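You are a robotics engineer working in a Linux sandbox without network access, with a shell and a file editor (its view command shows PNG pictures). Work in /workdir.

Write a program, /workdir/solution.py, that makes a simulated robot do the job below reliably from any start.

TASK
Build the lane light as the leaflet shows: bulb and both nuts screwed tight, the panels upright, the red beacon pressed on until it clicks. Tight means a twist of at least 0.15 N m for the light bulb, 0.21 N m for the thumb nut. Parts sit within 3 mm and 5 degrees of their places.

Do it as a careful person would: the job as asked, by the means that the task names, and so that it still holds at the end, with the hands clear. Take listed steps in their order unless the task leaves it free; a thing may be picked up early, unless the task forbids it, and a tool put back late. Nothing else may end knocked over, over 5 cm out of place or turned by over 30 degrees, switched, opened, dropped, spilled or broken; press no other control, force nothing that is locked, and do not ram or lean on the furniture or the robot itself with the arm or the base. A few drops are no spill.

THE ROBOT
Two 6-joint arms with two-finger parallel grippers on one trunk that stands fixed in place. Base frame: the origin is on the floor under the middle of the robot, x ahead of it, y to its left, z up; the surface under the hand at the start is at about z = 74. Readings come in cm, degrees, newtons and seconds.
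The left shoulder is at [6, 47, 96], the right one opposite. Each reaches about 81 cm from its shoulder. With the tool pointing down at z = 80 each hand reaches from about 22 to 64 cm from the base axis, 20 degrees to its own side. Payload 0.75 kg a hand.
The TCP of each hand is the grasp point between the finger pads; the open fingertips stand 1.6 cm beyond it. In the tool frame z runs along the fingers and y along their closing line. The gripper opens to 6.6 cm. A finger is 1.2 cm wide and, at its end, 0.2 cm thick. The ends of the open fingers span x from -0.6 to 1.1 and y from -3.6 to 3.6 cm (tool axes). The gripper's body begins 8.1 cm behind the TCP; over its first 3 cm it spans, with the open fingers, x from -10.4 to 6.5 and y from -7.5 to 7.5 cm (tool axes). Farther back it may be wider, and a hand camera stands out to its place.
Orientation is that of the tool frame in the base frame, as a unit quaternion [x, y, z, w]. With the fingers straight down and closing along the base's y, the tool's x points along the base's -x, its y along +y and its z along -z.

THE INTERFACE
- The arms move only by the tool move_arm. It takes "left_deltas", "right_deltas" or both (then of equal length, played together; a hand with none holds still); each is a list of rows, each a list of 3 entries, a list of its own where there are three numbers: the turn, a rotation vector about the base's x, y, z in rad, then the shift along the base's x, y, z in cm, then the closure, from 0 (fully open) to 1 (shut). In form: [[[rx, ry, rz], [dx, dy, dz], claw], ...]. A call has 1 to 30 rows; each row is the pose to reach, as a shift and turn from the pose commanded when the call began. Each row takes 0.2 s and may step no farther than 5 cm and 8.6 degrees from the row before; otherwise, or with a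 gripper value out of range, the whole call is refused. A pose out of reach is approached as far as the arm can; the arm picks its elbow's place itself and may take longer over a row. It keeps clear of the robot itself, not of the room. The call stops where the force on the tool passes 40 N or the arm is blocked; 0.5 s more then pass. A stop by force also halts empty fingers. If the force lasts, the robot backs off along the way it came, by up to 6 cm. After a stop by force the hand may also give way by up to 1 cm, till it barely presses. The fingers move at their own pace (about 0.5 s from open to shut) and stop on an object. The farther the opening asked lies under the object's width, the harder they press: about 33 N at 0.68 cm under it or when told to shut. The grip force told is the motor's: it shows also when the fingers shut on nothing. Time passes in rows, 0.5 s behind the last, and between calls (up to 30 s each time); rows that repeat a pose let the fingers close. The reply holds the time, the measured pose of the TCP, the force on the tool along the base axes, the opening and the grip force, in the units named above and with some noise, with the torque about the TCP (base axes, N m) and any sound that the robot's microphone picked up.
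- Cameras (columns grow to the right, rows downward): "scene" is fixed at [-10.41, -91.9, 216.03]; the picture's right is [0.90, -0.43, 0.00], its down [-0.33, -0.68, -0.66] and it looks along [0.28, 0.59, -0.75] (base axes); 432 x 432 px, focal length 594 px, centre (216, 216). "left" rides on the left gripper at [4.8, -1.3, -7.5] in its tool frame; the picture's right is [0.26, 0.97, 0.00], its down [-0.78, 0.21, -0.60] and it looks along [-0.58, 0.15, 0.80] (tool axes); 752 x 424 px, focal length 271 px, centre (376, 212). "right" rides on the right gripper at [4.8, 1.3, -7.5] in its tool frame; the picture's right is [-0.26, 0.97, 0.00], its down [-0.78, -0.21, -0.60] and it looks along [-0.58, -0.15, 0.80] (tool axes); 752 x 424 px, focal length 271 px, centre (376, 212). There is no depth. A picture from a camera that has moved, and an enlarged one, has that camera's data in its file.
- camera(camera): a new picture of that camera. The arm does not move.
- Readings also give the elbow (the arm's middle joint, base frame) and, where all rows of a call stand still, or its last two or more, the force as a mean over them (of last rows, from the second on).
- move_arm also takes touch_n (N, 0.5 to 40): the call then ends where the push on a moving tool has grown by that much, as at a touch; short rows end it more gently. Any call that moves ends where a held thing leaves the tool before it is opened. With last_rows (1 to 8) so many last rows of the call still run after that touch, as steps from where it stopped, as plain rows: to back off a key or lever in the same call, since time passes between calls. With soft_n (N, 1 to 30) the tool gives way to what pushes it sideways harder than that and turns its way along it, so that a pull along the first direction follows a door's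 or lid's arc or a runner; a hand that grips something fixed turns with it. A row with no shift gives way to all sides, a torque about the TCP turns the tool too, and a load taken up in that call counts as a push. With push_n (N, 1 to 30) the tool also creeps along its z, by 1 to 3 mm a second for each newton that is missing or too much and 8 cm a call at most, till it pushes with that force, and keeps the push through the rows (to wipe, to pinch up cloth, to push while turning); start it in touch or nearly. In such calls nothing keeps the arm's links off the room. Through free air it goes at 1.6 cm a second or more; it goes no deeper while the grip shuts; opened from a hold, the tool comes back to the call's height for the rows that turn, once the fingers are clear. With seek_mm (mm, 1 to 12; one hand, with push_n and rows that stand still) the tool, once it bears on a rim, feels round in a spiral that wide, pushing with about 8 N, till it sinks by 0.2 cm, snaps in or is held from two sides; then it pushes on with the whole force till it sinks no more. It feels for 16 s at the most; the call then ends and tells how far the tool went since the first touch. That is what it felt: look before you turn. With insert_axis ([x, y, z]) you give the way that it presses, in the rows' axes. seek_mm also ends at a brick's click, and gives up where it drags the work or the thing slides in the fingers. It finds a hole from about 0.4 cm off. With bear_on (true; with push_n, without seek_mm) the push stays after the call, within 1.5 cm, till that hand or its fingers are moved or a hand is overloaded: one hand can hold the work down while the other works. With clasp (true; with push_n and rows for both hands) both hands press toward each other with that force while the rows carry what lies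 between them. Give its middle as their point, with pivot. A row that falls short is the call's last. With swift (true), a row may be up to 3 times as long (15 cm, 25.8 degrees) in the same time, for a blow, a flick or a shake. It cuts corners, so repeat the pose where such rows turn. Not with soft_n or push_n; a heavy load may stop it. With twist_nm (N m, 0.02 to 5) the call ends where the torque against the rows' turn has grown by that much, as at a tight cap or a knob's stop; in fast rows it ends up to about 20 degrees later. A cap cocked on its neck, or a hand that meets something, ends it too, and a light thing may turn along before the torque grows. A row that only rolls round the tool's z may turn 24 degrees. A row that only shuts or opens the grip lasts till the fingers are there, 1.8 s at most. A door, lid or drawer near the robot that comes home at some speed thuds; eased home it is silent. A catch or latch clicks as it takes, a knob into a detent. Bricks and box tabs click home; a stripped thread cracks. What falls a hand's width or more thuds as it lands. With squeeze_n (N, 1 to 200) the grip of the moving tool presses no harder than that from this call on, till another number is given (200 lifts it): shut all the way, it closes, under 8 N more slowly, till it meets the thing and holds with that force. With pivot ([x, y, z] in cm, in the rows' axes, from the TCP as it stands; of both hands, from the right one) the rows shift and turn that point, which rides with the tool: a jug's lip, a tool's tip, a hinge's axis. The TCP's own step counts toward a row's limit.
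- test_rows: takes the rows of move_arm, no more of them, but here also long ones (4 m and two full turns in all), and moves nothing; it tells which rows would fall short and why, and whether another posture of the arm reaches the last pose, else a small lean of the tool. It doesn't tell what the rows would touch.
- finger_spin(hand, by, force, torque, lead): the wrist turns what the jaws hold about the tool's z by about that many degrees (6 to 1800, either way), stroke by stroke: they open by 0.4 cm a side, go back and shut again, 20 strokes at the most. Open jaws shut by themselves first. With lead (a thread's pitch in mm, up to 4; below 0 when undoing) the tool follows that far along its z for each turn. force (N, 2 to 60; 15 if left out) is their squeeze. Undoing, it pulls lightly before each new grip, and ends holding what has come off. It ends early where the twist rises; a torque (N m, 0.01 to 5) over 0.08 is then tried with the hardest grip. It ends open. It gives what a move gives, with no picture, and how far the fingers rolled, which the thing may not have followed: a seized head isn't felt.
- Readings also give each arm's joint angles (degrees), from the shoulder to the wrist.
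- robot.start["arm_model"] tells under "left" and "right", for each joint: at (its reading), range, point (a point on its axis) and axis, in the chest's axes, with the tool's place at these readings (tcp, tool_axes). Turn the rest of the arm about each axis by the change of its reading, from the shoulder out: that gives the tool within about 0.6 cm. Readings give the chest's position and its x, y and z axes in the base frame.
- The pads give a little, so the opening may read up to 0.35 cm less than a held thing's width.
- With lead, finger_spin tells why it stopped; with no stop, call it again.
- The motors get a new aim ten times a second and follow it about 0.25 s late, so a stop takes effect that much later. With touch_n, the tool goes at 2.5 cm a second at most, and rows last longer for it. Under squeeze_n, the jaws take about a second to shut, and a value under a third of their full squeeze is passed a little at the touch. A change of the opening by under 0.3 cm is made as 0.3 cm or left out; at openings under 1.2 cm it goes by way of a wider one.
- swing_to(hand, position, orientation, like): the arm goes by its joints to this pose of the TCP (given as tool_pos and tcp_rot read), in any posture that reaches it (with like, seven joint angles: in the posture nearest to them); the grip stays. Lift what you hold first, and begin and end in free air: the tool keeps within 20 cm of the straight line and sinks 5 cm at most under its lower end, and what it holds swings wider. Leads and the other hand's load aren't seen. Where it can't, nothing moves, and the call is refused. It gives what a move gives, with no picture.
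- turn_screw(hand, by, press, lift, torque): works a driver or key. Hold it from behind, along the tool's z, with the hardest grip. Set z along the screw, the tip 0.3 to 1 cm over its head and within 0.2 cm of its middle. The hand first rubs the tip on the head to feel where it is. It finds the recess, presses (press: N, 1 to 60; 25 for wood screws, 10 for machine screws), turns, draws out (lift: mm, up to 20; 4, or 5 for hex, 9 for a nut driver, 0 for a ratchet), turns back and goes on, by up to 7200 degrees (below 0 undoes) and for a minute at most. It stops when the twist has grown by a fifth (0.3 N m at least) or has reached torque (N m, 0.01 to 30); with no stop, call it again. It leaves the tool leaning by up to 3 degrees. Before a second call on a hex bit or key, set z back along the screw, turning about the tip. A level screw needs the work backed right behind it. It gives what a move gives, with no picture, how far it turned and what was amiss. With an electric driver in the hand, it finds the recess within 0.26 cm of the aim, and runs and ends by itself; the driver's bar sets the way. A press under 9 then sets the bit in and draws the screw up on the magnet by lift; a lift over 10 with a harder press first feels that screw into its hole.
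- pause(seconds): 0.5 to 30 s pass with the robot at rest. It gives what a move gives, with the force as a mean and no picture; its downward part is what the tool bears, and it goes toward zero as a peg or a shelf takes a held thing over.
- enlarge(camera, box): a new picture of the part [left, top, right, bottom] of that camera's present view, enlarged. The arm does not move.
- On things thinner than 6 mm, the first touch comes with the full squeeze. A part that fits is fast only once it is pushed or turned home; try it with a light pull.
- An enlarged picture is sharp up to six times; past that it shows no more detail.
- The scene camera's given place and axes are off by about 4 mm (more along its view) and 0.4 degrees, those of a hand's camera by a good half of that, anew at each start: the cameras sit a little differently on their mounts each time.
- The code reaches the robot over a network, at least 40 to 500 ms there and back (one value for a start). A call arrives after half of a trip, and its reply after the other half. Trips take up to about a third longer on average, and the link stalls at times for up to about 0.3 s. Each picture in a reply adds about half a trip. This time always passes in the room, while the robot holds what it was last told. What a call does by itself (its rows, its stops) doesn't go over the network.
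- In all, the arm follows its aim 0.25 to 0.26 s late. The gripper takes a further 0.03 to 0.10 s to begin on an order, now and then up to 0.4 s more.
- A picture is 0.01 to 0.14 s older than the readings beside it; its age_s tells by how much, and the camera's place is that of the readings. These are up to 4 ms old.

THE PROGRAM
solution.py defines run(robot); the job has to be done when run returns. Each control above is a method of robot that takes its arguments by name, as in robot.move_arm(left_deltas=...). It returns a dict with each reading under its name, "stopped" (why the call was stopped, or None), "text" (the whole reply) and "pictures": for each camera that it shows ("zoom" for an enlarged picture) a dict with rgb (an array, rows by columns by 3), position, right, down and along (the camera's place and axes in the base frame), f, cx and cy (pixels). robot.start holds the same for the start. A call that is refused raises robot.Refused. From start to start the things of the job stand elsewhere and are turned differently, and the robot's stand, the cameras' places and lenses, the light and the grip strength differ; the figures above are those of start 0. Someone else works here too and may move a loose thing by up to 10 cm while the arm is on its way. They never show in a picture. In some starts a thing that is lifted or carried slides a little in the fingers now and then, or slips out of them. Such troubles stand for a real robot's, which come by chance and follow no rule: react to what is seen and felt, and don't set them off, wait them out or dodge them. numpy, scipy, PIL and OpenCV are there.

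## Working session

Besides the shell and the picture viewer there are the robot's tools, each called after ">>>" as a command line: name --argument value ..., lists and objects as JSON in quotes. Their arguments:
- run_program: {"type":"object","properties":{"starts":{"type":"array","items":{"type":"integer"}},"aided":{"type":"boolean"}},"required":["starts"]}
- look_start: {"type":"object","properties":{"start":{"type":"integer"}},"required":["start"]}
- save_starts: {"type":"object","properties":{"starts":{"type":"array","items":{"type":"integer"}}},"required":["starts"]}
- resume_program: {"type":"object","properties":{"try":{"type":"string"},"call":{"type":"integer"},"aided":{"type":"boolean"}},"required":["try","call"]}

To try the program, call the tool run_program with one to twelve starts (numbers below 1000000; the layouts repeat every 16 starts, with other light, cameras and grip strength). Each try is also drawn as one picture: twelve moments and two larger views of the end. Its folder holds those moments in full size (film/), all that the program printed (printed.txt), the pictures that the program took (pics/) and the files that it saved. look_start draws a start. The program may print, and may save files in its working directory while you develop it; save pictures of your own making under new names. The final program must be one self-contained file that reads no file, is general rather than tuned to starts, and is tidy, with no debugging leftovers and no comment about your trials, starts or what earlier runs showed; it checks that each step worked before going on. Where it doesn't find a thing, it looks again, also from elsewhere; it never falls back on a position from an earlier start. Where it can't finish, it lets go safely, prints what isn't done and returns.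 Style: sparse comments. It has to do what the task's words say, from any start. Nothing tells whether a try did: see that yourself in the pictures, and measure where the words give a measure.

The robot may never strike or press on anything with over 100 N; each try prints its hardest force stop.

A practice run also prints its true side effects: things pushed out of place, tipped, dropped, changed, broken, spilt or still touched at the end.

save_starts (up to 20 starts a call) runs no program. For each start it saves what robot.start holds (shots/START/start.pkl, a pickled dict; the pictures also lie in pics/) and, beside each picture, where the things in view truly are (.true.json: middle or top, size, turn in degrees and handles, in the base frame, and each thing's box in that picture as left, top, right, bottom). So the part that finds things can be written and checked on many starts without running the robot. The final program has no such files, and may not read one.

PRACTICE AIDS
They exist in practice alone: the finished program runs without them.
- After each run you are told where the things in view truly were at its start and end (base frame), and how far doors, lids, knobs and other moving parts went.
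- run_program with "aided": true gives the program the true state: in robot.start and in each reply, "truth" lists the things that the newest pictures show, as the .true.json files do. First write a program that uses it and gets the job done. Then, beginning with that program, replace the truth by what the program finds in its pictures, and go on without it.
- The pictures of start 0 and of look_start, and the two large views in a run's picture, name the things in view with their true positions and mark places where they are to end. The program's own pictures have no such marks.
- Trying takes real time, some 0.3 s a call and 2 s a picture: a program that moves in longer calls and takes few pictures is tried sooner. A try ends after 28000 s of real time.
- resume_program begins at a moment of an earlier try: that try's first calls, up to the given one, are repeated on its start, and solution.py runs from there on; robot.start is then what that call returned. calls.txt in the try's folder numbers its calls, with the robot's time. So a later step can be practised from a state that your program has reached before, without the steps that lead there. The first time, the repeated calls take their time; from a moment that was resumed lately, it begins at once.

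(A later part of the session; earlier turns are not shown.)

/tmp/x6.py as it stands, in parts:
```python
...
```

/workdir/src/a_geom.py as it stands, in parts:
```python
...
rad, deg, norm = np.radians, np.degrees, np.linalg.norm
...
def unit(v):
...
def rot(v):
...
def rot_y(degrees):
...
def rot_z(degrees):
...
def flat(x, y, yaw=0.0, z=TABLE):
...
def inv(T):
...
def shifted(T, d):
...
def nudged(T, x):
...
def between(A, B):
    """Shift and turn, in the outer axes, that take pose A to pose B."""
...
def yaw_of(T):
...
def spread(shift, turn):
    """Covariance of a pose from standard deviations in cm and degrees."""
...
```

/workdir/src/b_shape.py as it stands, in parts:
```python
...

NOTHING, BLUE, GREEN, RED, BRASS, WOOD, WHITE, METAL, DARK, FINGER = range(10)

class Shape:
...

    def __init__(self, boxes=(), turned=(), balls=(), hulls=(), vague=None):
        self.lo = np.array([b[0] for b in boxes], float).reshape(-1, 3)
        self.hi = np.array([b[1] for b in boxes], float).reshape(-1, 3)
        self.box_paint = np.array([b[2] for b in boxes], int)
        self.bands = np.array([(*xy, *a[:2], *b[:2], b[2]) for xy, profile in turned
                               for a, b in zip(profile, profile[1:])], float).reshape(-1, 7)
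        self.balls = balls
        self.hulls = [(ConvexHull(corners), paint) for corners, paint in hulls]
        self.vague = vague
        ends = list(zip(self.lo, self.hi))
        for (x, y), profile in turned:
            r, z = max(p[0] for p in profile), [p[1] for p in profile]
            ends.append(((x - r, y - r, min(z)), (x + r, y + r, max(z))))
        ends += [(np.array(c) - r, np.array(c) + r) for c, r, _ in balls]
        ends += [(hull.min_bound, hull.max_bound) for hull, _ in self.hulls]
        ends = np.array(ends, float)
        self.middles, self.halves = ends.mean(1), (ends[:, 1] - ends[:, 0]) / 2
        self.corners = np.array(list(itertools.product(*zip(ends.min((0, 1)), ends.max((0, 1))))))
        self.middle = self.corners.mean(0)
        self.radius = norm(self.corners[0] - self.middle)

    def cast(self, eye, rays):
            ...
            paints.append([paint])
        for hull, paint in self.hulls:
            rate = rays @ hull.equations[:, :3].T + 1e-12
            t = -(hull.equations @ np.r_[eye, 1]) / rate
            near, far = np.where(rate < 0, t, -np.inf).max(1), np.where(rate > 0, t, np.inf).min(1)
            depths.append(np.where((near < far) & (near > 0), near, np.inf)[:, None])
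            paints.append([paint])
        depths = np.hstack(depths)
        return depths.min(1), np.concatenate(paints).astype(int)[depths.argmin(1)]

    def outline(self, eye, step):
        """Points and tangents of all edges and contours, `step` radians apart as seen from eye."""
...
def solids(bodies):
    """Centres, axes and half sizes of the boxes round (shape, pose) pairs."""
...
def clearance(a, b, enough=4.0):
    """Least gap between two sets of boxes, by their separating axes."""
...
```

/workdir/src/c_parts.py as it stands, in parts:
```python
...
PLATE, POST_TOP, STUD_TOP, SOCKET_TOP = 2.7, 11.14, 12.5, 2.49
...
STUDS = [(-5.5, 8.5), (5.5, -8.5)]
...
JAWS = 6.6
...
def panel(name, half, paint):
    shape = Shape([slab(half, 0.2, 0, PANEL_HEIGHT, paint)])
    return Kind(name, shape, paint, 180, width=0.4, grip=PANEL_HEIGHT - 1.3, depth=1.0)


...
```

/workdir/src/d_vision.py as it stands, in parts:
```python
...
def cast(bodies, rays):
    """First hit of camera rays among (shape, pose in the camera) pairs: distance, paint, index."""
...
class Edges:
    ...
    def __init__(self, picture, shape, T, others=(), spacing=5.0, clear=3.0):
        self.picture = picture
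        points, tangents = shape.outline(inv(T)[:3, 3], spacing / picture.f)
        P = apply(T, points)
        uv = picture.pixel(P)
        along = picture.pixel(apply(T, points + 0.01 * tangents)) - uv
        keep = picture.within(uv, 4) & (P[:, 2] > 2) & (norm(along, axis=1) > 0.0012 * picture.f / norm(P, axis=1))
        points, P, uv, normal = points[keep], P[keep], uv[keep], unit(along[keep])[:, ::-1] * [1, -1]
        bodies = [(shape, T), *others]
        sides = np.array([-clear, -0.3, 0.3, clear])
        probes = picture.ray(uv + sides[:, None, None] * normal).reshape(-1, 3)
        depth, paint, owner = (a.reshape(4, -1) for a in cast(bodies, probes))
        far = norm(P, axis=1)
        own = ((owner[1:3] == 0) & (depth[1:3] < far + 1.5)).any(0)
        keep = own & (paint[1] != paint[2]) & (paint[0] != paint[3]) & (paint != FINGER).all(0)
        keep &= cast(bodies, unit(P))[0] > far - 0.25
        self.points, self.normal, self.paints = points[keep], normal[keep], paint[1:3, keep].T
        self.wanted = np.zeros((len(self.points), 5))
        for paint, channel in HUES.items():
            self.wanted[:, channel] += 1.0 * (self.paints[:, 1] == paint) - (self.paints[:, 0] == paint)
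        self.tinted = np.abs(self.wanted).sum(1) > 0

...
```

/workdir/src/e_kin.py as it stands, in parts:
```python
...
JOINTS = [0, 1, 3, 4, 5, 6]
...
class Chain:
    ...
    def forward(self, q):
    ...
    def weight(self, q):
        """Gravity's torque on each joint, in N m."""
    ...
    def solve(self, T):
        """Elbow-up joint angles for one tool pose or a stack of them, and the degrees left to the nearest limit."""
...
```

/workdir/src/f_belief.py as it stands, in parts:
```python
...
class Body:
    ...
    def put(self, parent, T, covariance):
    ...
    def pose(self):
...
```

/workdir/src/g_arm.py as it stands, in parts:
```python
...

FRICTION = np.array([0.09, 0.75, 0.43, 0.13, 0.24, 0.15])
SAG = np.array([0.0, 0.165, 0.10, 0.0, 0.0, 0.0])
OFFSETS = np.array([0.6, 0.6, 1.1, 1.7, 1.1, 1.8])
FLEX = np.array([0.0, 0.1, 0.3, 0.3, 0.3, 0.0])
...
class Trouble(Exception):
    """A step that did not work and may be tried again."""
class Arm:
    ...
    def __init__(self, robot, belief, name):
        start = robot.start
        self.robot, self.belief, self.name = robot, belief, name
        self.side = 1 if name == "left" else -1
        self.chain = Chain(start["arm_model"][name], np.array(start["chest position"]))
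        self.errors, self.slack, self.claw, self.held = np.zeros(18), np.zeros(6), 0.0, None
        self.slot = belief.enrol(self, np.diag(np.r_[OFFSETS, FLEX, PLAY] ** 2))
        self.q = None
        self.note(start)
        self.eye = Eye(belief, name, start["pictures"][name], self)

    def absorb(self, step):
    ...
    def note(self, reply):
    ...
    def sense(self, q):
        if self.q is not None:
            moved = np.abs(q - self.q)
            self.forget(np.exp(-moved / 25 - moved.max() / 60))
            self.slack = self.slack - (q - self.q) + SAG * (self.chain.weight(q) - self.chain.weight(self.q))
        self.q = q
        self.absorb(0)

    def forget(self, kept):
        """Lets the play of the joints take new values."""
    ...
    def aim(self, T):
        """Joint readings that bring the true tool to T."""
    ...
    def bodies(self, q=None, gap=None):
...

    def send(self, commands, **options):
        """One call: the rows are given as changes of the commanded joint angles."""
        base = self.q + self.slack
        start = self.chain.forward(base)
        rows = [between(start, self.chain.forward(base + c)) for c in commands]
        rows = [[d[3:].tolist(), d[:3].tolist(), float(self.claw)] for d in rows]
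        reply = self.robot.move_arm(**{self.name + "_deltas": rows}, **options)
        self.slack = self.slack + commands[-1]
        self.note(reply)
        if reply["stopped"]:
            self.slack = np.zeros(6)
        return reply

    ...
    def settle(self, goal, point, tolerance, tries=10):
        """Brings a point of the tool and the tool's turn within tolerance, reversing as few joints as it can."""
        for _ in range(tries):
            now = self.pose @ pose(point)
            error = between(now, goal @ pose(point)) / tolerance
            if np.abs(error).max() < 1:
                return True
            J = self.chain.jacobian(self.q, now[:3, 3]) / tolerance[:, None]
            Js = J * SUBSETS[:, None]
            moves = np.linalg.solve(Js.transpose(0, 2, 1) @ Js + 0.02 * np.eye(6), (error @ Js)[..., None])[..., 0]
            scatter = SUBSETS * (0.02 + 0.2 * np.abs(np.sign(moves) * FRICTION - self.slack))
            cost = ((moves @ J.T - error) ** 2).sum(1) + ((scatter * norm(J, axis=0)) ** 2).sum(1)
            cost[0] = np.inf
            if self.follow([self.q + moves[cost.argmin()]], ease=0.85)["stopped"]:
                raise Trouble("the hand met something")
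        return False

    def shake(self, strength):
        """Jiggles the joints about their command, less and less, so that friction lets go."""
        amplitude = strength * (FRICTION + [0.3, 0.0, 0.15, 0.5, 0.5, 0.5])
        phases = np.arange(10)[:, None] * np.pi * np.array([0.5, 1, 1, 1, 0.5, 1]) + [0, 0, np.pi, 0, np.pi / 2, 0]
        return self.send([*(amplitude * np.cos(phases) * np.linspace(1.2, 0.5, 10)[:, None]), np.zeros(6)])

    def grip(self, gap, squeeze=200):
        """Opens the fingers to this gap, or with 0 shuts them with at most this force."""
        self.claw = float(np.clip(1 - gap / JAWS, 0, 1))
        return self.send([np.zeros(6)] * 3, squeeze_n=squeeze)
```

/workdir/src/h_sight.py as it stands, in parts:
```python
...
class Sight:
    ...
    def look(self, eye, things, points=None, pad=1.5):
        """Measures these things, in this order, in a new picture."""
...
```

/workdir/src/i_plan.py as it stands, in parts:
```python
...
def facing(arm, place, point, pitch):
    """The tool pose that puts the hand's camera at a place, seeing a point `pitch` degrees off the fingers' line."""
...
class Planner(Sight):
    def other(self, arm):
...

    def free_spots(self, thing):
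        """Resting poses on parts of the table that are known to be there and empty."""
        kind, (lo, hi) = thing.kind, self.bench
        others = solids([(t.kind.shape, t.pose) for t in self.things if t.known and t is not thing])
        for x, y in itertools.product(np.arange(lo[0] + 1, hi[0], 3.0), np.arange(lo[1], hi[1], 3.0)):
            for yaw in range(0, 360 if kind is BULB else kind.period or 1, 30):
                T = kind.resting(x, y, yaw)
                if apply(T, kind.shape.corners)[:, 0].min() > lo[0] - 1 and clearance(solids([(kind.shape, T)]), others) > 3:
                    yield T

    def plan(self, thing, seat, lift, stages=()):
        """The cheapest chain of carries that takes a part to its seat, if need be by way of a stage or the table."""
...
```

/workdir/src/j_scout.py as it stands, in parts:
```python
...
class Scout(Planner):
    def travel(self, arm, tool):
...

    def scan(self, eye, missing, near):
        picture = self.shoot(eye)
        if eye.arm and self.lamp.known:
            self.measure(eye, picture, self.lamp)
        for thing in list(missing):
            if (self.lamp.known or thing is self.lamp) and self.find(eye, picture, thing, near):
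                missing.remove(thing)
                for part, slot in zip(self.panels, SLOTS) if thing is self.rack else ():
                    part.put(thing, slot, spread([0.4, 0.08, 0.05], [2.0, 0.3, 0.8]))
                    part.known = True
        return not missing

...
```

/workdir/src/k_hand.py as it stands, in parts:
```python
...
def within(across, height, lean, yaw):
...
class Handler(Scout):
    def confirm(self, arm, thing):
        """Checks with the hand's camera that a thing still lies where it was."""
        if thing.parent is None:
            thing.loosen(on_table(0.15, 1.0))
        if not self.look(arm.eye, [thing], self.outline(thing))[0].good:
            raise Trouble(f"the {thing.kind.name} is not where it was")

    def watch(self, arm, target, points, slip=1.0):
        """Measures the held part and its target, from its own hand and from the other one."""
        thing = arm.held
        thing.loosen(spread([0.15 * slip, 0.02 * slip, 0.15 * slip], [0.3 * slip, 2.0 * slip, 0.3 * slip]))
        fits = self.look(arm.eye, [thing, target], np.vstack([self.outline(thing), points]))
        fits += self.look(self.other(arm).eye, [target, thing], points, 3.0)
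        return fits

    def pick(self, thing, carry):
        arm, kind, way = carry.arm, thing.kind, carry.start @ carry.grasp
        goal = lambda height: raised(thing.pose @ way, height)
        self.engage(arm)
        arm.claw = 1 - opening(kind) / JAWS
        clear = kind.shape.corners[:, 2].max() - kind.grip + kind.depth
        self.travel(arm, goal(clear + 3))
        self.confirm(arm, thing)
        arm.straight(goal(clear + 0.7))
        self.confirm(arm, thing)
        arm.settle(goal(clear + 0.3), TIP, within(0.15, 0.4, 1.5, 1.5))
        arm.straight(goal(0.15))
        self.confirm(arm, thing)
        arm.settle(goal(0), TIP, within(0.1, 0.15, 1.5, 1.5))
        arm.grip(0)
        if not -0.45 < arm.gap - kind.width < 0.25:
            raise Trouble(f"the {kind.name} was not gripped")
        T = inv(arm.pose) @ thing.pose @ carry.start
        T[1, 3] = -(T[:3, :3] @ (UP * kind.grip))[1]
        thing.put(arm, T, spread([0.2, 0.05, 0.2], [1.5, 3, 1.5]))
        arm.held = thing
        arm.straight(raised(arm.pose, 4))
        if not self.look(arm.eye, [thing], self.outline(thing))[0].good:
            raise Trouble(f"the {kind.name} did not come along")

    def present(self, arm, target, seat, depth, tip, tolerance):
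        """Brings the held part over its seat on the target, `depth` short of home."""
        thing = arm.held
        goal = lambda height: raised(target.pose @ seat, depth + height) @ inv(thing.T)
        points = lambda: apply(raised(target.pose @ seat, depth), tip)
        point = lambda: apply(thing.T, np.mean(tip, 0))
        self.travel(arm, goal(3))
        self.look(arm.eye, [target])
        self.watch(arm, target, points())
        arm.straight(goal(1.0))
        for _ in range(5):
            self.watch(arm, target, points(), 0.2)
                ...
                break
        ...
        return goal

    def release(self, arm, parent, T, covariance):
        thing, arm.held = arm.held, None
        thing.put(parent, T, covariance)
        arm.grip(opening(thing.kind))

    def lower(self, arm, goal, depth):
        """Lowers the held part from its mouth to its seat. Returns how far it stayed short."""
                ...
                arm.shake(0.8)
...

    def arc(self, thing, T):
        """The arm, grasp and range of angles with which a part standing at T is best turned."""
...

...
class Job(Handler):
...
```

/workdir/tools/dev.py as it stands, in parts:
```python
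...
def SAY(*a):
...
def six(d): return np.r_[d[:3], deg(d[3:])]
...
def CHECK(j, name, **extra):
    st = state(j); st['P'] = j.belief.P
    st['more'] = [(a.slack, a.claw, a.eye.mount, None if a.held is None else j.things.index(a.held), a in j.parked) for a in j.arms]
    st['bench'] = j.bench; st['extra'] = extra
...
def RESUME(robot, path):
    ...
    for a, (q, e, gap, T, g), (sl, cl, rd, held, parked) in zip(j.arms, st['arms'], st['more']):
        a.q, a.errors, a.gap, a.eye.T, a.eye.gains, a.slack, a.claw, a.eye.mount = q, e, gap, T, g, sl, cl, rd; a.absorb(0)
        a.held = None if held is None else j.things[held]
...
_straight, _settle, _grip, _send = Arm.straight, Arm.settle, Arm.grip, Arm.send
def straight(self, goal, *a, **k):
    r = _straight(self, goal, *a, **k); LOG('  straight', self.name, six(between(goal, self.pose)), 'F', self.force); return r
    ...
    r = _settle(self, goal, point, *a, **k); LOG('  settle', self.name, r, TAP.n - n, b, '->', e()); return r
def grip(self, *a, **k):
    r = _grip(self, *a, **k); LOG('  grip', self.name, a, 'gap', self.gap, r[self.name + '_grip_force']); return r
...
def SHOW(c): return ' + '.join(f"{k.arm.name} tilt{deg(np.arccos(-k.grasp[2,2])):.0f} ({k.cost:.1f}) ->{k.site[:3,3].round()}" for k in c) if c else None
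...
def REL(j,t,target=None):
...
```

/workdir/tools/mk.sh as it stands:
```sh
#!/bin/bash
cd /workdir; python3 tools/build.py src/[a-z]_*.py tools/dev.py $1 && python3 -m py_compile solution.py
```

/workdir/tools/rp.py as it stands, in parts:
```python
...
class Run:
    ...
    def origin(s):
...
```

View /tmp/m.png

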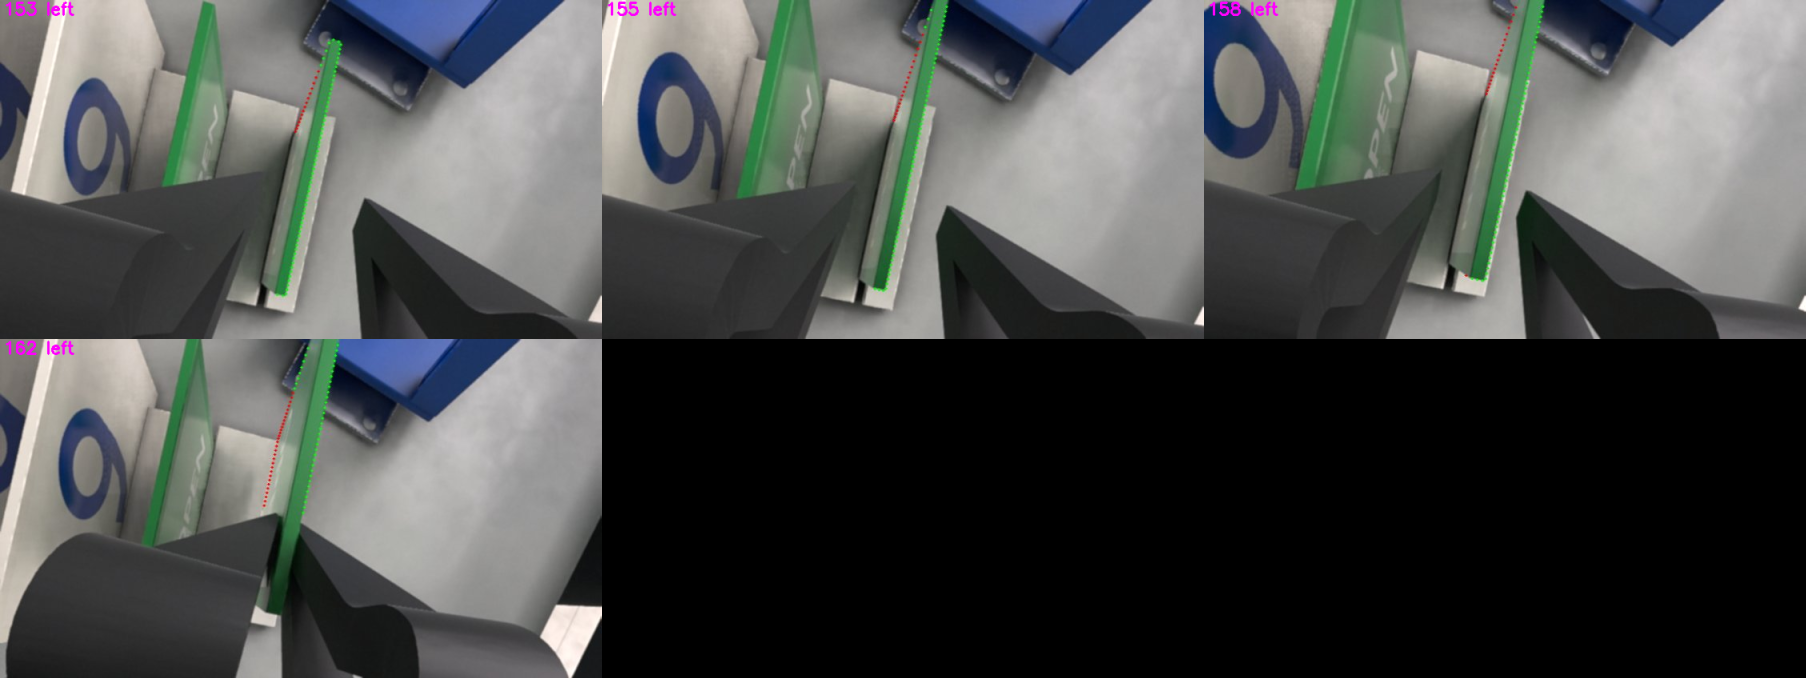

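```bash
cd /workdir && python3 - <<'E'
s=open('src/b_shape.py').read()
s=s.replace("NOTHING, BLUE, GREEN, RED, BRASS, WOOD, WHITE, METAL, DARK, FINGER = range(10)","NOTHING, BLUE, GREEN, RED, BRASS, WOOD, WHITE, METAL, DARK, FINGER, GLARE = range(11)")
s=s.replace("hulls=(), vague=None):","hulls=(), vague=None, glossy=False):").replace("self.vague = vague","self.vague, self.glossy = vague, glossy")
s=s.replace('''        return depths.min(1), np.concatenate(paints).astype(int)[depths.argmin(1)]
''','''        depth, paint = depths.min(1), np.concatenate(paints).astype(int)[depths.argmin(1)]
        if self.glossy:
            on_face = np.abs(np.abs(eye[1] + depth * rays[:, 1]) - self.hi[0, 1]) < 1e-6
            paint[on_face & (np.abs(rays[:, 1]) < 0.25)] = GLARE
        return depth, paint
''')
open('src/b_shape.py','w').write(s)
s=open('src/c_parts.py').read()
s=s.replace("PANEL_HEIGHT, paint)])","PANEL_HEIGHT, paint)], glossy=True)")
open('src/c_parts.py','w').write(s)
s=open('src/d_vision.py').read()
s=s.replace("        keep &= cast(bodies, unit(P))[0] > far - 0.25\n","        keep &= (cast(bodies, unit(P))[0] > far - 0.25) & ((owner[1:3] == 0) & (paint[1:3] != GLARE)).any(0)\n")
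open('src/d_vision.py','w').write(s)
s=open('src/k_hand.py').read()
s=s.replace('''        if not self.look(arm.eye, [thing], self.outline(thing))[0].good:
            raise Trouble(f"the {kind.name} did not come along")''','''        if arm.gap < 0.4 * kind.width:
            raise Trouble(f"the {kind.name} did not come along")
        self.look(arm.eye, [thing], self.outline(thing))''')
s=s.replace("if not -0.45 < arm.gap - kind.width < 0.25:","if not -min(0.45, 0.6 * kind.width) < arm.gap - kind.width < 0.25:")
open('src/k_hand.py','w').write(s)
s=open('/tmp/x6.py').read()
a=s.index("    j,ex=");b=s.index("    seats=")
s=s[:a]+"    j,ex=RESUME(robot,'015_start13/ck_bulb.pkl')\n"+s[b:]
open('/tmp/x6.py','w').write(s)
E
tools/mk.sh /tmp/x6.py
```

```text
(no output)
```

>>> resume_program --try "015_start13" --call 151

```text
start 13: the program ran to its end; ended at 458 s after 139 calls; force stops 0; side effects: none; picture: runs/016_start13/film.png
truly, at the start (base frame, cm): side panel middle [40.8, 25.1, 79.9], turned -73.0 degrees; number panel middle [49.4, 27.7, 79.9], turned -73.0 degrees; side panel middle [45.1, 26.4, 79.9], turned -73.0 degrees; number panel middle [53.7, 29.0, 79.9], turned -73.0 degrees; lamp roof middle [48.9, -20.3, 75.2], turned -78.0 degrees; light bulb middle [30.5, 9.1, 75.9], turned 146.0 degrees; thumb nut middle [23.9, -26.0, 74.7], turned 112.0 degrees; thumb nut middle [25.0, -33.3, 74.7], turned 106.0 degrees; red beacon middle [33.8, -30.7, 76.4], turned -69.0 degrees; bulb holder middle [28.0, -15.0, 75.0], turned -90.0 degrees; panel rack middle [47.5, 27.1, 75.0], turned -73.0 degrees
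truly, at the end (base frame, cm): side panel middle [41.1, -4.4, 82.4], turned 0.0 degrees; number panel middle [46.3, 4.0, 82.4], turned -90.0 degrees; side panel middle [40.9, 12.3, 82.4], turned 0.0 degrees; number panel middle [35.6, 4.1, 82.4], turned -90.0 degrees; lamp roof middle [48.9, -20.3, 75.2], turned -78.0 degrees; light bulb middle [41.0, 4.0, 81.3], turned 18.0 degrees; thumb nut middle [23.9, -26.0, 74.7], turned 112.0 degrees; thumb nut middle [25.0, -33.3, 74.7], turned 106.0 degrees; red beacon middle [33.8, -30.7, 76.4], turned -69.0 degrees; bulb holder middle [28.0, -15.0, 75.0], turned -90.0 degrees; panel rack middle [47.5, 27.2, 75.0], turned -73.0 degrees; leaflet middle [71.6, 15.4, 87.3], turned -94.0 degrees
[151] left tilt36 (5.5) ->[41. -4. 77.]
[176] CHECK over0 t=300
[182] short 5.25 [-0.4 -2.  -0.3] [-0.06 -8.3   5.28 -0.4   0.44]
[186] seated [-0.06 -8.3   5.28 -0.4   0.44]
[186] CHECK panel0 t=316
[186] left tilt0 (1.8) ->[41. 13. 77.]
[209] CHECK over1 t=345
[216] short 0.25 [ 1.6 -3.3  3.1] [ 0.01  8.26  0.25 -0.69  0.96]
[220] seated [ 0.03  8.19  0.29 -0.62  0.59]
[220] CHECK panel1 t=362
[220] left tilt12 (2.9) ->[46.  4. 77.]
[244] CHECK over2 t=393
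[250] short 0.15 [-1.2  0.8 -0.5] [ 5.57  0.13  0.17 -1.05  0.59]
[254] seated [ 5.54  0.07  0.35 -1.19  0.37]
[254] CHECK panel2 t=407
[254] left tilt6 (2.1) ->[35.  4. 77.]
[276] CHECK over3 t=432
[286] short -0.20 [  9.2 -13.3   4.5] [-5.17 -0.59 -0.18 -0.86  1.66]
[290] seated [-5.22 -0.59 -0.2  -1.06  1.65]
[290] CHECK panel3 t=457
```

```bash
cd /workdir && sed -n '/\[163\]/,/CHECK panel0/p;/\[264\]/,/CHECK panel3/p' runs/016_start13/log.txt | cut -c1-140; S=0.6 tools/v.py 016/13 172-186 270-276 289-290
```

```text
[163]   straight left [ 0.23 -0.14  0.23 -0.15 -0.15  0.04] F [ 0.2  0.  -2.6]
[164]     see left side panel ok 68/74 [-0.01  0.    0.14  0.21  0.19  0.18] 0.3s
[167]     see left base ok 100/106 [ 0.07 -0.01 -0.1   0.01 -0.07 -0.1 ] 0.0s
[168]     see left side panel ok 67/67 [-0.01  0.01 -0.18 -0.16  1.49  0.34] 0.1s
[168]     see left base ok 113/115 [ 0.01  0.03 -0.1   0.03 -0.02 -0.05] 0.0s
[169]     see right base ok 272/322 [-0.05  0.03 -0.07  0.   -0.03  0.01] 1.8s
[169]     see right side panel ok 104/108 [-0.52 -0.23 -0.36  0.06  2.08 -0.31] 0.1s
[170]   straight left [-0.34  0.1  -0.89  1.25  0.61  0.22] F [ 1.4 -9.2  0.3]
[171]     see left side panel ok 68/69 [-0.01 -0.    0.04 -0.05  0.05  0.07] 0.1s
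[171]     see left base ok 99/100 [ 0.    0.07 -0.07  0.14  0.03 -0.09] 0.2s
[172]     see right base ok 223/265 [-0.04  0.04 -0.06 -0.01 -0.03  0.  ] 2.0s
[172]     see right side panel ok 148/159 [-0.01 -0.17 -0.02 -0.06 -0.05 -0.01] 0.2s
[174]   settle left True 2 [-0.44  0.27 -0.33  1.03  0.58  0.34] -> [ 0.   -0.02 -0.06  0.08 -0.01 -0.16]
[175]     see left side panel ok 70/71 [-0.01 -0.    0.03 -0.03  0.04  0.04] 0.1s
[175]     see left base ok 95/100 [-0.04  0.03 -0.12 -0.    0.07 -0.01] 0.0s
[176]     see right base ok 193/237 [-0.04  0.04 -0.06 -0.01 -0.03 -0.02] 1.8s
[176]     see right side panel ok 144/152 [ 0.02 -0.19  0.21 -0.15 -0.1   0.01] 0.1s
[176] CHECK over0 t=300
[177]   straight left [-0.02  0.05  0.01 -0.13 -0.29  0.01] F [ 0.4 -3.4  0.3]
[178]   straight left [-0.11  0.08 -0.24 -0.18 -0.15 -0.  ] F [ 1.8 -4.8  0.2]
[179]   straight left [-0.12  0.13  0.72 -0.59 -0.59  0.06] F [ 0.  -1.4  2.3]
[181]   straight left [-0.13  0.14  0.77 -0.78 -0.59  0.11] F [ 0.  -0.9  1.6]
[182] short 5.25 [-0.4 -2.  -0.3] [-0.06 -8.3   5.28 -0.4   0.44]
[183]   grip left (2.6,) gap 2.57 0.00
[184]   straight left [-0.    0.02  0.45 -0.29 -0.31  0.22] F [ 0.7 -1.  -2.1]
[185]     see left base ok 91/92 [ 0.04  0.01  0.01  0.04 -0.09 -0.04] 0.0s
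[185]     see left side panel NO 31/68 [ 0.    0.07 -0.02 -0.33 -0.03 -0.23] 0.2s
[186]     see right base ok 97/119 [-0.03 -0.01  0.    0.01 -0.02 -0.04] 1.2s
[186]     see right side panel NO 2/76 [ 0.   -0.03 -0.04  0.   -0.    0.  ] 0.1s
[186] seated [-0.06 -8.3   5.28 -0.4   0.44]
[186] CHECK panel0 t=316
[264]   grip left (0,) gap 0.31 33.30
[265]   straight left [-0.24 -0.24 -0.38  0.28  0.34 -0.2 ] F [ 1.  -0.7 -3.3]
[266]     see left number panel ok 34/38 [ 0.   -0.   -0.03 -0.79  0.04  0.28] 0.2s
[268]     see left base ok 27/37 [ 0.08  0.02 -0.02  0.02 -0.08  0.01] 0.5s
[269]     see left number panel ok 32/35 [ 0.   -0.   -0.05 -0.22  0.1  -0.28] 0.4s
[269]     see left base ok 28/37 [ 0.01  0.01 -0.03  0.03 -0.01 -0.01] 0.4s
[270]     see right base ok 56/67 [-0.02  0.04 -0.04 -0.   -0.03  0.  ] 1.4s
[270]     see right number panel ok 48/48 [ 0.03 -0.   -0.02  1.33 -0.07  0.32] 0.1s
[271]   straight left [ 0.24  0.52 -0.8   1.29  0.19  0.02] F [ 5.8 -6.   0.5]
[272]     see left number panel ok 30/33 [ 0.01  0.02 -0.04  0.1   0.01 -0.1 ] 0.4s
[272]     see left base ok 40/47 [ 0.02 -0.01 -0.02  0.   -0.01 -0.01] 0.4s
[273]     see right base ok 48/50 [-0.02  0.04 -0.03  0.   -0.03  0.  ] 0.1s
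[273]     see right number panel ok 76/81 [ 0.   -0.06 -0.01  1.   -0.15  0.09] 0.1s
[274]   settle left True 1 [ 0.21  0.73 -0.24  2.4   0.1   0.04] -> [-0.    0.04  0.03  0.33 -0.05  0.09]
[275]     see left number panel ok 30/33 [ 0.01  0.01 -0.05 -0.09  0.02 -0.08] 0.3s
[275]     see left base ok 35/46 [ 0.04  0.   -0.01  0.   -0.04  0.02] 0.4s
[276]     see right base ok 51/60 [-0.02  0.03 -0.03  0.   -0.03  0.01] 0.6s
[276]     see right number panel ok 104/116 [-0.04 -0.11 -0.    0.04  0.06 -0.05] 0.3s
[276] CHECK over3 t=432
[277]   straight left [-0.09 -0.21  0.09 -0.24  0.11 -0.06] F [ 3.6 -7.3  0.9]
[278]   straight left [-0.11 -0.15  0.22 -0.65 -0.09 -0.05] F [ 4.4 -7.   0.7]
[279]   straight left [-0.11 -0.12  0.36 -1.2  -0.49 -0.03] F [ 1.4 -2.5  2.1]
[281]   straight left [-0.06 -0.2   0.73 -1.35 -0.5  -0.09] F [ 1.9 -4.1  6.3]
[283]   straight left [-0.02 -0.32  0.83 -1.65 -0.88 -0.15] F [ 4.3 -6.1  4.6]
[285]   straight left [ 0.04 -0.31  0.69 -1.83 -0.88 -0.01] F [ 3.6 -6.   4. ]
[286] short -0.20 [  9.2 -13.3   4.5] [-5.17 -0.59 -0.18 -0.86  1.66]
[287]   grip left (2.6,) gap 2.61 0.10
[288]   straight left [-0.18  0.01  0.07 -0.04  0.26  0.26] F [ 0.4 -0.6 -2.3]
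[289]     see left base ok 37/59 [ 0.09  0.02 -0.02  0.01 -0.1   0.06] 0.7s
[289]     see left number panel ok 78/90 [-0.04 -0.   -0.02  0.03 -0.23 -0.69] 0.3s
[290]     see right base ok 72/91 [-0.02 -0.03  0.01  0.   -0.01 -0.03] 1.1s
[290]     see right number panel NO 0/0 [0. 0. 0. 0. 0. 0.] 0.0s
[290] seated [-5.22 -0.59 -0.2  -1.06  1.65]
[290] CHECK panel3 t=457
```

View /tmp/m.png

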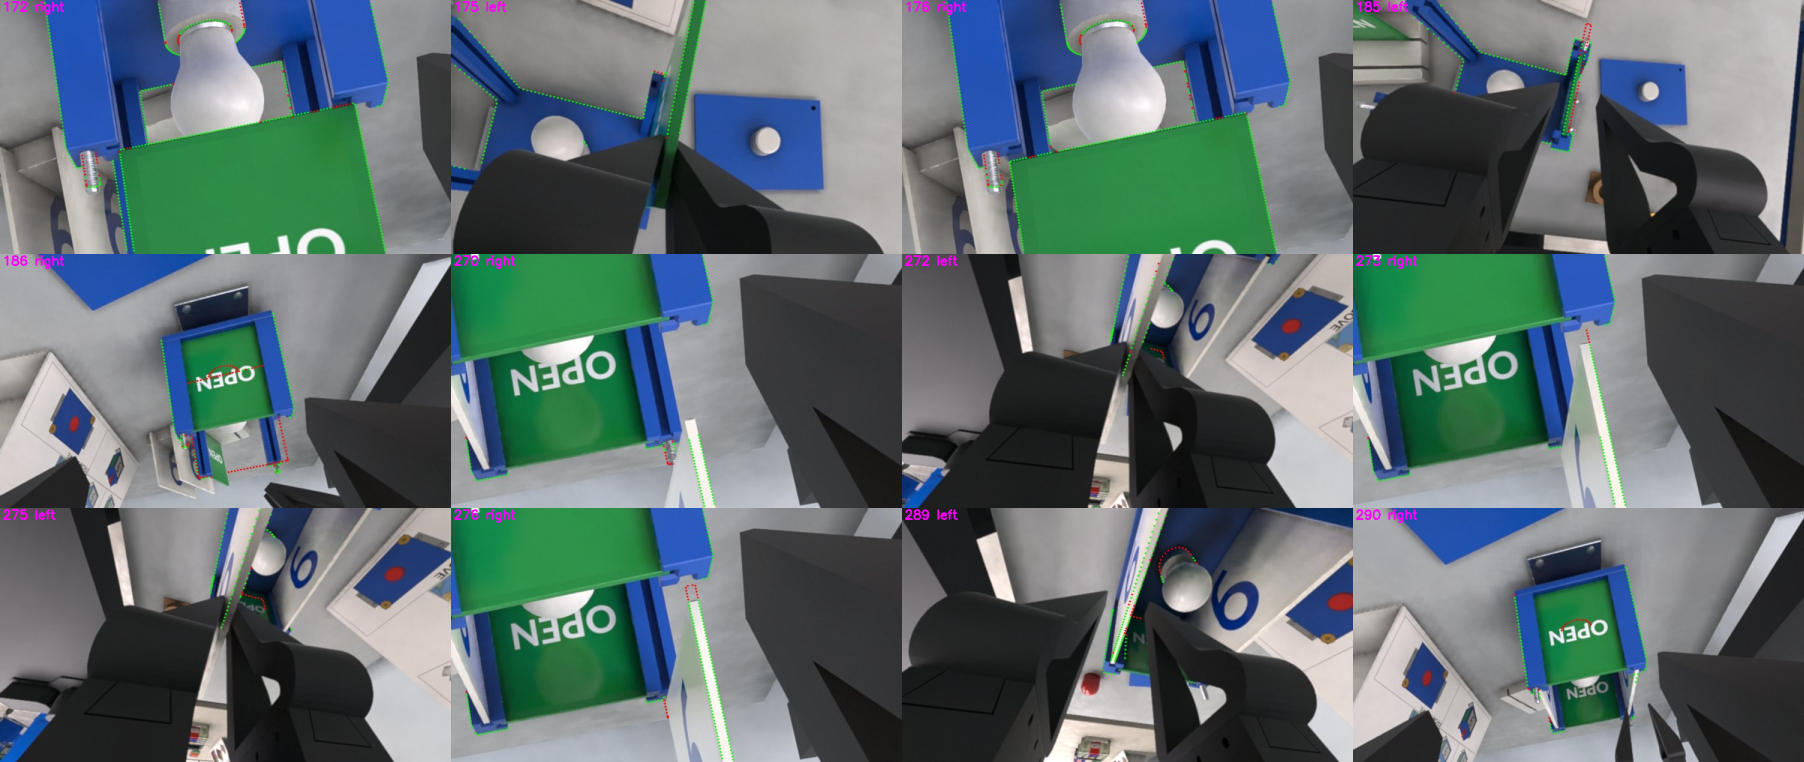

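```bash
cd /workdir
cat > /tmp/t9.py <<'E'
import sys;sys.path.insert(0,'/workdir/tools')
from rp import *
from scipy.optimize import least_squares
def load(run,side,lo=0,hi=1e9):
    R=Run(run);j=Job(R.origin());ch=j.arms[side!='left'].chain;cum=np.zeros(6);D=[];C=None
    rd=lambda r:ch.forward(np.array(r[side+'_joint angles'])[JOINTS])
    for n,name,k,r in R.log:
        if name!='move_arm' or side+'_deltas' not in k or not lo<=n<=hi: continue
        if C is None:
            C=rd(r);qprev=np.array(r[side+'_joint angles'])[JOINTS];continue
        rows=[nudged(C,np.r_[row[1],row[0]]) for row in k[side+'_deltas']]
        qs=ch.solve(np.array([C]+rows))[0];C=rows[-1];q=np.array(r[side+'_joint angles'])[JOINTS]
        d=np.diff(qs,axis=0);last=d[-1];run_=np.array([d[::-1,i][np.cumprod(np.sign(d[::-1,i])==np.sign(last[i]))>0].sum() for i in range(6)])
        ok=(np.abs(q-qprev)>.35)&(np.abs(run_)>np.minimum(2.2*FRICTION+.2,np.abs(qs[-1]-qs[0])-.01))&(np.sign(last)==np.sign(run_))&(np.abs(last)>.03)&((len(rows)>3)|(np.sign(q-qprev)==np.sign(last)))
        ok&=abs(r[side+'_ft_force'][2])<4
        D.append((C,q,np.sign(last),ok,ch.weight(q),np.abs(last),n));qprev=q
    return ch,D
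sets=[load('013/13','left',0,64),load('011/13','left',0,62),load('010/13','left'),load('016/13','left'),load('009/13','left'),load('009/13','right'),load('008/15','left'),load('008/15','right')]
def res(x,full=False):
    out=[];info=[]
    for s,(ch,D) in enumerate(sets):
        o=x[18+6*s:24+6*s]
        Cs=np.array([pose(C[:3,3]+o[:3],C[:3,:3]@rot(rad(o[3:]))) for C,*_ in D]);qc=ch.solve(Cs)[0]
        for c,(C,q,sg,ok,w,v,n) in zip(qc,D):
            e=c-q+x[:6]*w-sg*(x[6:12]+x[12:18]*np.abs(w))
            out+=list(e[ok]);info+=[(i,e[i]*sg[i],v[i],s,n,w[i]) for i in range(6) if ok[i]]
    return np.array(info) if full else np.r_[out,x[18:]*.1,x[[0,5,12,17]],x[[3,4,15,16]]*.1]
x=least_squares(res,np.r_[SAG,FRICTION,np.zeros(6+6*len(sets))],loss='soft_l1',f_scale=.3).x
np.set_printoptions(precision=3)
print('sag',x[:6],'\nb',x[6:12],'\nb/w',x[12:18]);print(x[18:].reshape(-1,6))
I=res(x,True)
for i in range(6):
    m=I[:,0]==i;print('j',i,m.sum(),f'sd {I[m,1].std():.2f}',' '.join(f"v<{b}: {I[k,1].mean():.2f}±{I[k,1].std():.2f}({k.sum()})" for a,b in((0,.3),(.3,.8),(.8,2),(2,9)) for k in [m&(I[:,2]>=a)&(I[:,2]<b)] if k.sum()>1),'w',I[m,5].min().round(1),I[m,5].max().round(1))
E
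python3 /tmp/t9.py
```

```text
sag [ 0.     0.146  0.179  0.717 -0.359  0.034] 
b [0.106 0.1   0.356 0.101 0.093 0.029] 
b/w [ 0.     0.11  -0.001  0.06   0.197  0.026]
[[ 0.017 -0.053  0.877  0.965 -0.654  0.058]
 [ 0.05  -0.058  0.857  1.018 -0.679  0.035]
 [ 0.027 -0.003  0.907  0.915 -0.714 -0.033]
 [ 0.205  0.11   0.083  0.372  0.222 -0.313]
 [ 0.057 -0.129  0.891  1.127 -0.739 -0.066]
 [-0.041  0.03   0.774 -0.835 -0.627  0.142]
 [-0.     0.     0.    -0.    -0.    -0.   ]
 [ 0.122  0.     0.989 -0.798 -0.424  0.197]]
j 0 19 sd 0.14 v<0.3: 0.00±0.10(6) v<0.8: -0.08±0.14(4) v<2: -0.07±0.10(5) v<9: 0.16±0.11(4) w 0.0 0.0
j 1 78 sd 0.21 v<0.3: -0.18±0.24(11) v<0.8: -0.03±0.22(20) v<2: 0.01±0.17(42) v<9: 0.17±0.14(5) w 4.2 8.7
j 2 80 sd 0.37 v<0.3: -0.17±0.29(9) v<0.8: -0.05±0.43(25) v<2: 0.12±0.34(27) v<9: 0.09±0.33(19) w 2.5 3.9
j 3 63 sd 0.19 v<0.3: -0.07±0.12(18) v<0.8: 0.01±0.18(17) v<2: 0.05±0.18(22) v<9: -0.07±0.28(6) w -0.5 0.5
j 4 100 sd 0.31 v<0.3: 0.13±0.32(9) v<0.8: -0.16±0.27(28) v<2: 0.05±0.28(38) v<9: 0.09±0.31(25) w -0.3 0.3
j 5 74 sd 0.24 v<0.3: -0.14±0.20(18) v<0.8: 0.03±0.20(19) v<2: 0.11±0.23(17) v<9: -0.01±0.26(20) w -0.0 0.0
```

```bash
cd /workdir && python3 - <<'E'
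s=open('src/g_arm.py').read()
s=s.replace('''FRICTION = np.array([0.09, 0.75, 0.43, 0.13, 0.24, 0.15])
SAG = np.array([0.0, 0.165, 0.10, 0.0, 0.0, 0.0])
''','''FRICTION = np.array([0.10, 0.10, 0.10, 0.11, 0.18, 0.10])
SAG = np.array([0.0, 0.146, 0.17, 0.6, 0.0, 0.0])
''')
s=s.replace("self.slack = self.slack - (q - self.q) + SAG * (self.chain.weight(q) - self.chain.weight(self.q))\n","")
s=s.replace("            self.forget(np.exp(-moved / 25 - moved.max() / 60))\n                    self.q = q","            self.forget(np.exp(-moved / 25 - moved.max() / 60))\n        self.q = q")
s=s.replace("self.errors, self.slack, self.claw, self.held = np.zeros(18), np.zeros(6), 0.0, None","self.errors, self.claw, self.held = np.zeros(18), 0.0, None")
s=s.replace("        self.note(start)\n","        self.note(start)\n        self.command = self.holding(self.q)\n")
a=s.index("    def send(");b=s.index("    def straight(")
s=s[:a]+'''    def holding(self, q):
        """The joint command that just bears the arm's weight at q."""
        return q - SAG * self.chain.weight(q)

    def friction(self, q):
        return FRICTION + 0.1 * np.abs(self.chain.weight(q))

    @property
    def slack(self):
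        return self.command - self.holding(self.q)

    def send(self, commands, **options):
        """One call through these joint commands."""
        rows = [between(self.chain.forward(self.command), self.chain.forward(c)) for c in commands]
        rows = [[d[3:].tolist(), d[:3].tolist(), float(self.claw)] for d in rows]
        reply = self.robot.move_arm(**{self.name + "_deltas": rows}, **options)
        self.note(reply)
        self.command = self.q if reply["stopped"] else commands[-1]
        return reply

    def follow(self, path, step=3.0, touching=False, ease=1.0, **options):
        """Goes through joint readings, leading each joint by its friction. Returns the last reply."""
        rows, q, slack = [], self.q, self.slack
        for goal in path:
            band = self.friction(goal)
            lead = np.where(np.abs(goal - q) > 0.02, np.sign(goal - q) * band, np.clip(slack, -band, band))
            lead = np.where(lead * slack < 0, slack + ease * (lead - slack), lead)
            move = between(self.chain.forward(q), self.chain.forward(goal))
            n = int(max(norm(move[:3]) / step, deg(norm(move[3:])) / 5.5, np.abs(goal - q).max() / 5)) + 1
            rows += [(q + (goal - q) * k / n, slack + (lead - slack) * min(1, k / 2 + (n < 2))) for k in range(1, n + 1)]
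            q, slack = goal, lead
        for i in range(0, len(rows), 30):
            before = self.q
            reply = self.send([self.holding(q) + lead for q, lead in rows[i:i + 30]], **options)
            if reply["stopped"]:
                break
        if not touching and not reply["stopped"]:
            sliding = (np.sign(lead) * (self.q - before) > 0.15) & (np.abs(lead) >= band)
            self.command = self.command + np.where(sliding, 0.4 * (lead - self.slack), 0)
            self.command = self.holding(self.q) + np.clip(self.slack, -1.1 * band, 1.1 * band)
        return reply

'''+s[b:]
s=s.replace("np.abs(np.sign(moves) * FRICTION - self.slack)","np.abs(np.sign(moves) * self.friction(self.q) - self.slack)")
s=s.replace("amplitude = strength * (FRICTION + [","amplitude = strength * (self.friction(self.q) + [")
s=s.replace("return self.send([*(amplitude * np.cos(phases) * np.linspace(1.2, 0.5, 10)[:, None]), np.zeros(6)])","return self.send([*(self.command + amplitude * np.cos(phases) * np.linspace(1.2, 0.5, 10)[:, None]), self.command])")
s=s.replace("return self.send([np.zeros(6)] * 3, squeeze_n=squeeze)","return self.send([self.command] * 3, squeeze_n=squeeze)")
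s=s.replace("    def grip(",'''    def relax(self):
        self.send([self.holding(self.q)] * 2)

    def grip(''')
open('src/g_arm.py','w').write(s)

s=open('src/i_plan.py').read()
s=s.replace("    def free_spots(",'''    def post(self, arm, points, busy):
        """A tool pose from which this hand's camera sees the points diagonally, clear of the busy bodies."""
        middle, options = points.mean(0), []
        obstacles = [np.vstack(pair) for pair in zip(self.obstacles(arm, (), False), solids(busy))]
        for bearing, far, rise in itertools.product(range(75, 170, 10), (26, 32, 40, 50), (22, 32, 45)):
            place = middle + rot_z(arm.side * bearing) @ rot_y(-rise) @ [far, 0, 0]
            tool = facing(arm, place, middle, 26)
            q, room = arm.chain.solve(tool)
            if room > 8 and tool[0, 3] > 16 and clearance(solids(arm.bodies(q, JAWS)), obstacles, 5) > 4.5:
                depth = cast([(shape, shifted(T, -place)) for shape, T in busy], unit(points - place))[0]
                hidden = (depth < norm(points - place, axis=1) - 1).mean()
                options.append((6 * hidden + (bearing - 135) ** 2 / 600 + far / 12 + rise / 30, tool))
        return min(options, key=lambda option: option[0])[1] if options else None

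    def free_spots(''')
open('src/i_plan.py','w').write(s)

s=open('src/j_scout.py').read()
s=s.replace("    def scan(",'''    def attend(self, arm, tools, points):
        """Posts the other hand where it sees the points while this one works at these tool poses."""
        busy = arm.bodies() + [body for tool in tools for body in arm.bodies(arm.aim(tool))]
        tool = self.post(self.other(arm), points, busy)
        if tool is not None:
            self.parked.discard(self.other(arm))
            self.travel(self.other(arm), tool)
            self.look(self.other(arm).eye, [self.lamp], self.outline(self.lamp))

    def scan(''')
open('src/j_scout.py','w').write(s)

s=open('src/k_hand.py').read()
s=s.replace('''        fits += self.look(self.other(arm).eye, [target, thing], points, 3.0)
''','''        for eye in (self.other(arm).eye, self.scene):
            fits += self.look(eye, [target, thing], points, 3.0)
''')
s=s.replace('''        self.look(arm.eye, [target])
        self.watch''','''        self.look(arm.eye, [target])
        self.attend(arm, [goal(-depth)], points())
        self.watch''')
a=s.index("    def lower(");b=s.index("    def arc(")
s=s[:a]+'''    def sink(self, arm, goal, depth, stride):
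        """Lowers the held part until it is `depth` under its mouth or bears on something. Returns how deep it got."""
        reached, extra = goal(0)[2, 3] - arm.pose[2, 3], 0.0
        while reached < depth and extra < 0.7:
            arm.straight(goal(-min(reached + stride, depth + 0.2) - extra), step=0.6, touching=True)
            before, reached = reached, goal(0)[2, 3] - arm.pose[2, 3]
            if reached - before < 0.12:
                extra += 0.25 + (arm.force[2] > 7)
        return reached

'''+s[b:]
s=s.replace('''        thing.put(parent, T, covariance)
        arm.grip''','''        thing.put(parent, T, covariance)
        arm.relax()
        arm.grip''')
open('src/k_hand.py','w').write(s)
s=open('tools/dev.py').read()
s=s.replace("(a.slack, a.claw,","(a.command, a.claw,").replace("a.eye.gains, a.slack, a.claw, a.eye.mount = q, e, gap, T, g, sl, cl, rd; a.absorb(0)","a.eye.gains, a.command, a.claw, a.eye.mount = q, e, gap, T, g, sl, cl, rd; a.absorb(0)\n        if np.abs(sl - q).max() > 9: a.command = a.holding(q) + sl")
open('tools/dev.py','w').write(s)
E
sed -n '/def sense/,/def forget/p' src/g_arm.py
cat > /tmp/x7.py <<'E'
@traced
def run(robot):
    j,ex=RESUME(robot,'016_start13/ck_panel3.pkl')
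    seats=[pose((0,-8.38,.22)),pose((0,8.38,.22)),flat(5.38,0,90,.22),flat(-5.38,0,90,.22)]
    for p,seat in zip(j.panels,seats): p.put(j.lamp,seat,spread(.03,.1))
    t=j.roof;seat=pose((0,0,POST_TOP))
    c=j.plan(t,j.lamp.pose@seat,3);SAY(SHOW(c));k=c[0];arm=k.arm
    j.pick(t,k);seat=seat@k.end;SAY('hand',six(between(inv(k.grasp),t.T)))
    goal=j.present(arm,j.lamp,seat,STUD_TOP-POST_TOP,[(*xy,0) for xy in STUDS],within(.06,.25,.7,.35))
    CHECK(j,'over',seat=seat);SAY(REL(j,t))
    SAY('sunk',j.sink(arm,goal,1.36,.6),arm.force,REL(j,t))
    j.watch(arm,j.lamp,j.outline(t),.5);SAY(REL(j,t),yaw_of(inv(j.lamp.pose)@t.pose))
    CHECK(j,'down',seat=seat)
E
tools/mk.sh /tmp/x7.py
```

```text
    def sense(self, q):
        if self.q is not None:
            moved = np.abs(q - self.q)
            self.forget(np.exp(-moved / 25 - moved.max() / 60))
        self.q = q
        self.absorb(0)

    def forget(self, kept):
```

>>> resume_program --try "016_start13" --call 290

```text
start 13: the program ran to its end; ended at 541 s after 76 calls; force stops 0; side effects: light lid is still touched; picture: runs/017_start13/film.png
truly, at the start (base frame, cm): side panel middle [40.8, 25.1, 79.9], turned -73.0 degrees; number panel middle [49.4, 27.7, 79.9], turned -73.0 degrees; side panel middle [45.1, 26.4, 79.9], turned -73.0 degrees; number panel middle [53.7, 29.0, 79.9], turned -73.0 degrees; lamp roof middle [48.9, -20.3, 75.2], turned -78.0 degrees; light bulb middle [30.5, 9.1, 75.9], turned 146.0 degrees; thumb nut middle [23.9, -26.0, 74.7], turned 112.0 degrees; thumb nut middle [25.0, -33.3, 74.7], turned 106.0 degrees; red beacon middle [33.8, -30.7, 76.4], turned -69.0 degrees; bulb holder middle [28.0, -15.0, 75.0], turned -90.0 degrees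; panel rack middle [47.5, 27.1, 75.0], turned -73.0 degrees
truly, at the end (base frame, cm): side panel middle [34.5, -13.7, 75.4], turned 139.0 degrees; number panel middle [46.3, 3.9, 82.4], turned -90.0 degrees; side panel middle [41.0, 12.3, 82.4], turned 0.0 degrees; number panel middle [35.6, 4.1, 82.4], turned -90.0 degrees; lamp roof middle [41.1, 3.9, 89.2], turned -90.0 degrees; light bulb middle [41.0, 4.0, 81.3], turned 18.0 degrees; thumb nut middle [23.9, -26.0, 74.7], turned 112.0 degrees; thumb nut middle [25.0, -33.3, 74.7], turned 106.0 degrees; red beacon middle [33.8, -30.7, 76.4], turned -69.0 degrees; bulb holder middle [27.9, -15.0, 75.0], turned -90.0 degrees; panel rack middle [47.5, 27.1, 75.0], turned -73.0 degrees; leaflet middle [71.6, 15.4, 87.3], turned -94.0 degrees
[290] right tilt18 (2.7) ->[41.  4. 88.]
[311] hand [-0.47  0.02 -0.01 -0.12  0.09  0.15]
[356] CHECK over t=529
[356] [ 0.01 -0.02 12.96 -0.24  0.42]
[363] sunk 1.13 [-3.5 -0.1  8.6] [ 0.06  0.01 11.37 -0.35 -0.34]
[366] [ 0.02  0.01 11.38 -0.57 -0.1 ] 0.08
[366] CHECK down t=538
```

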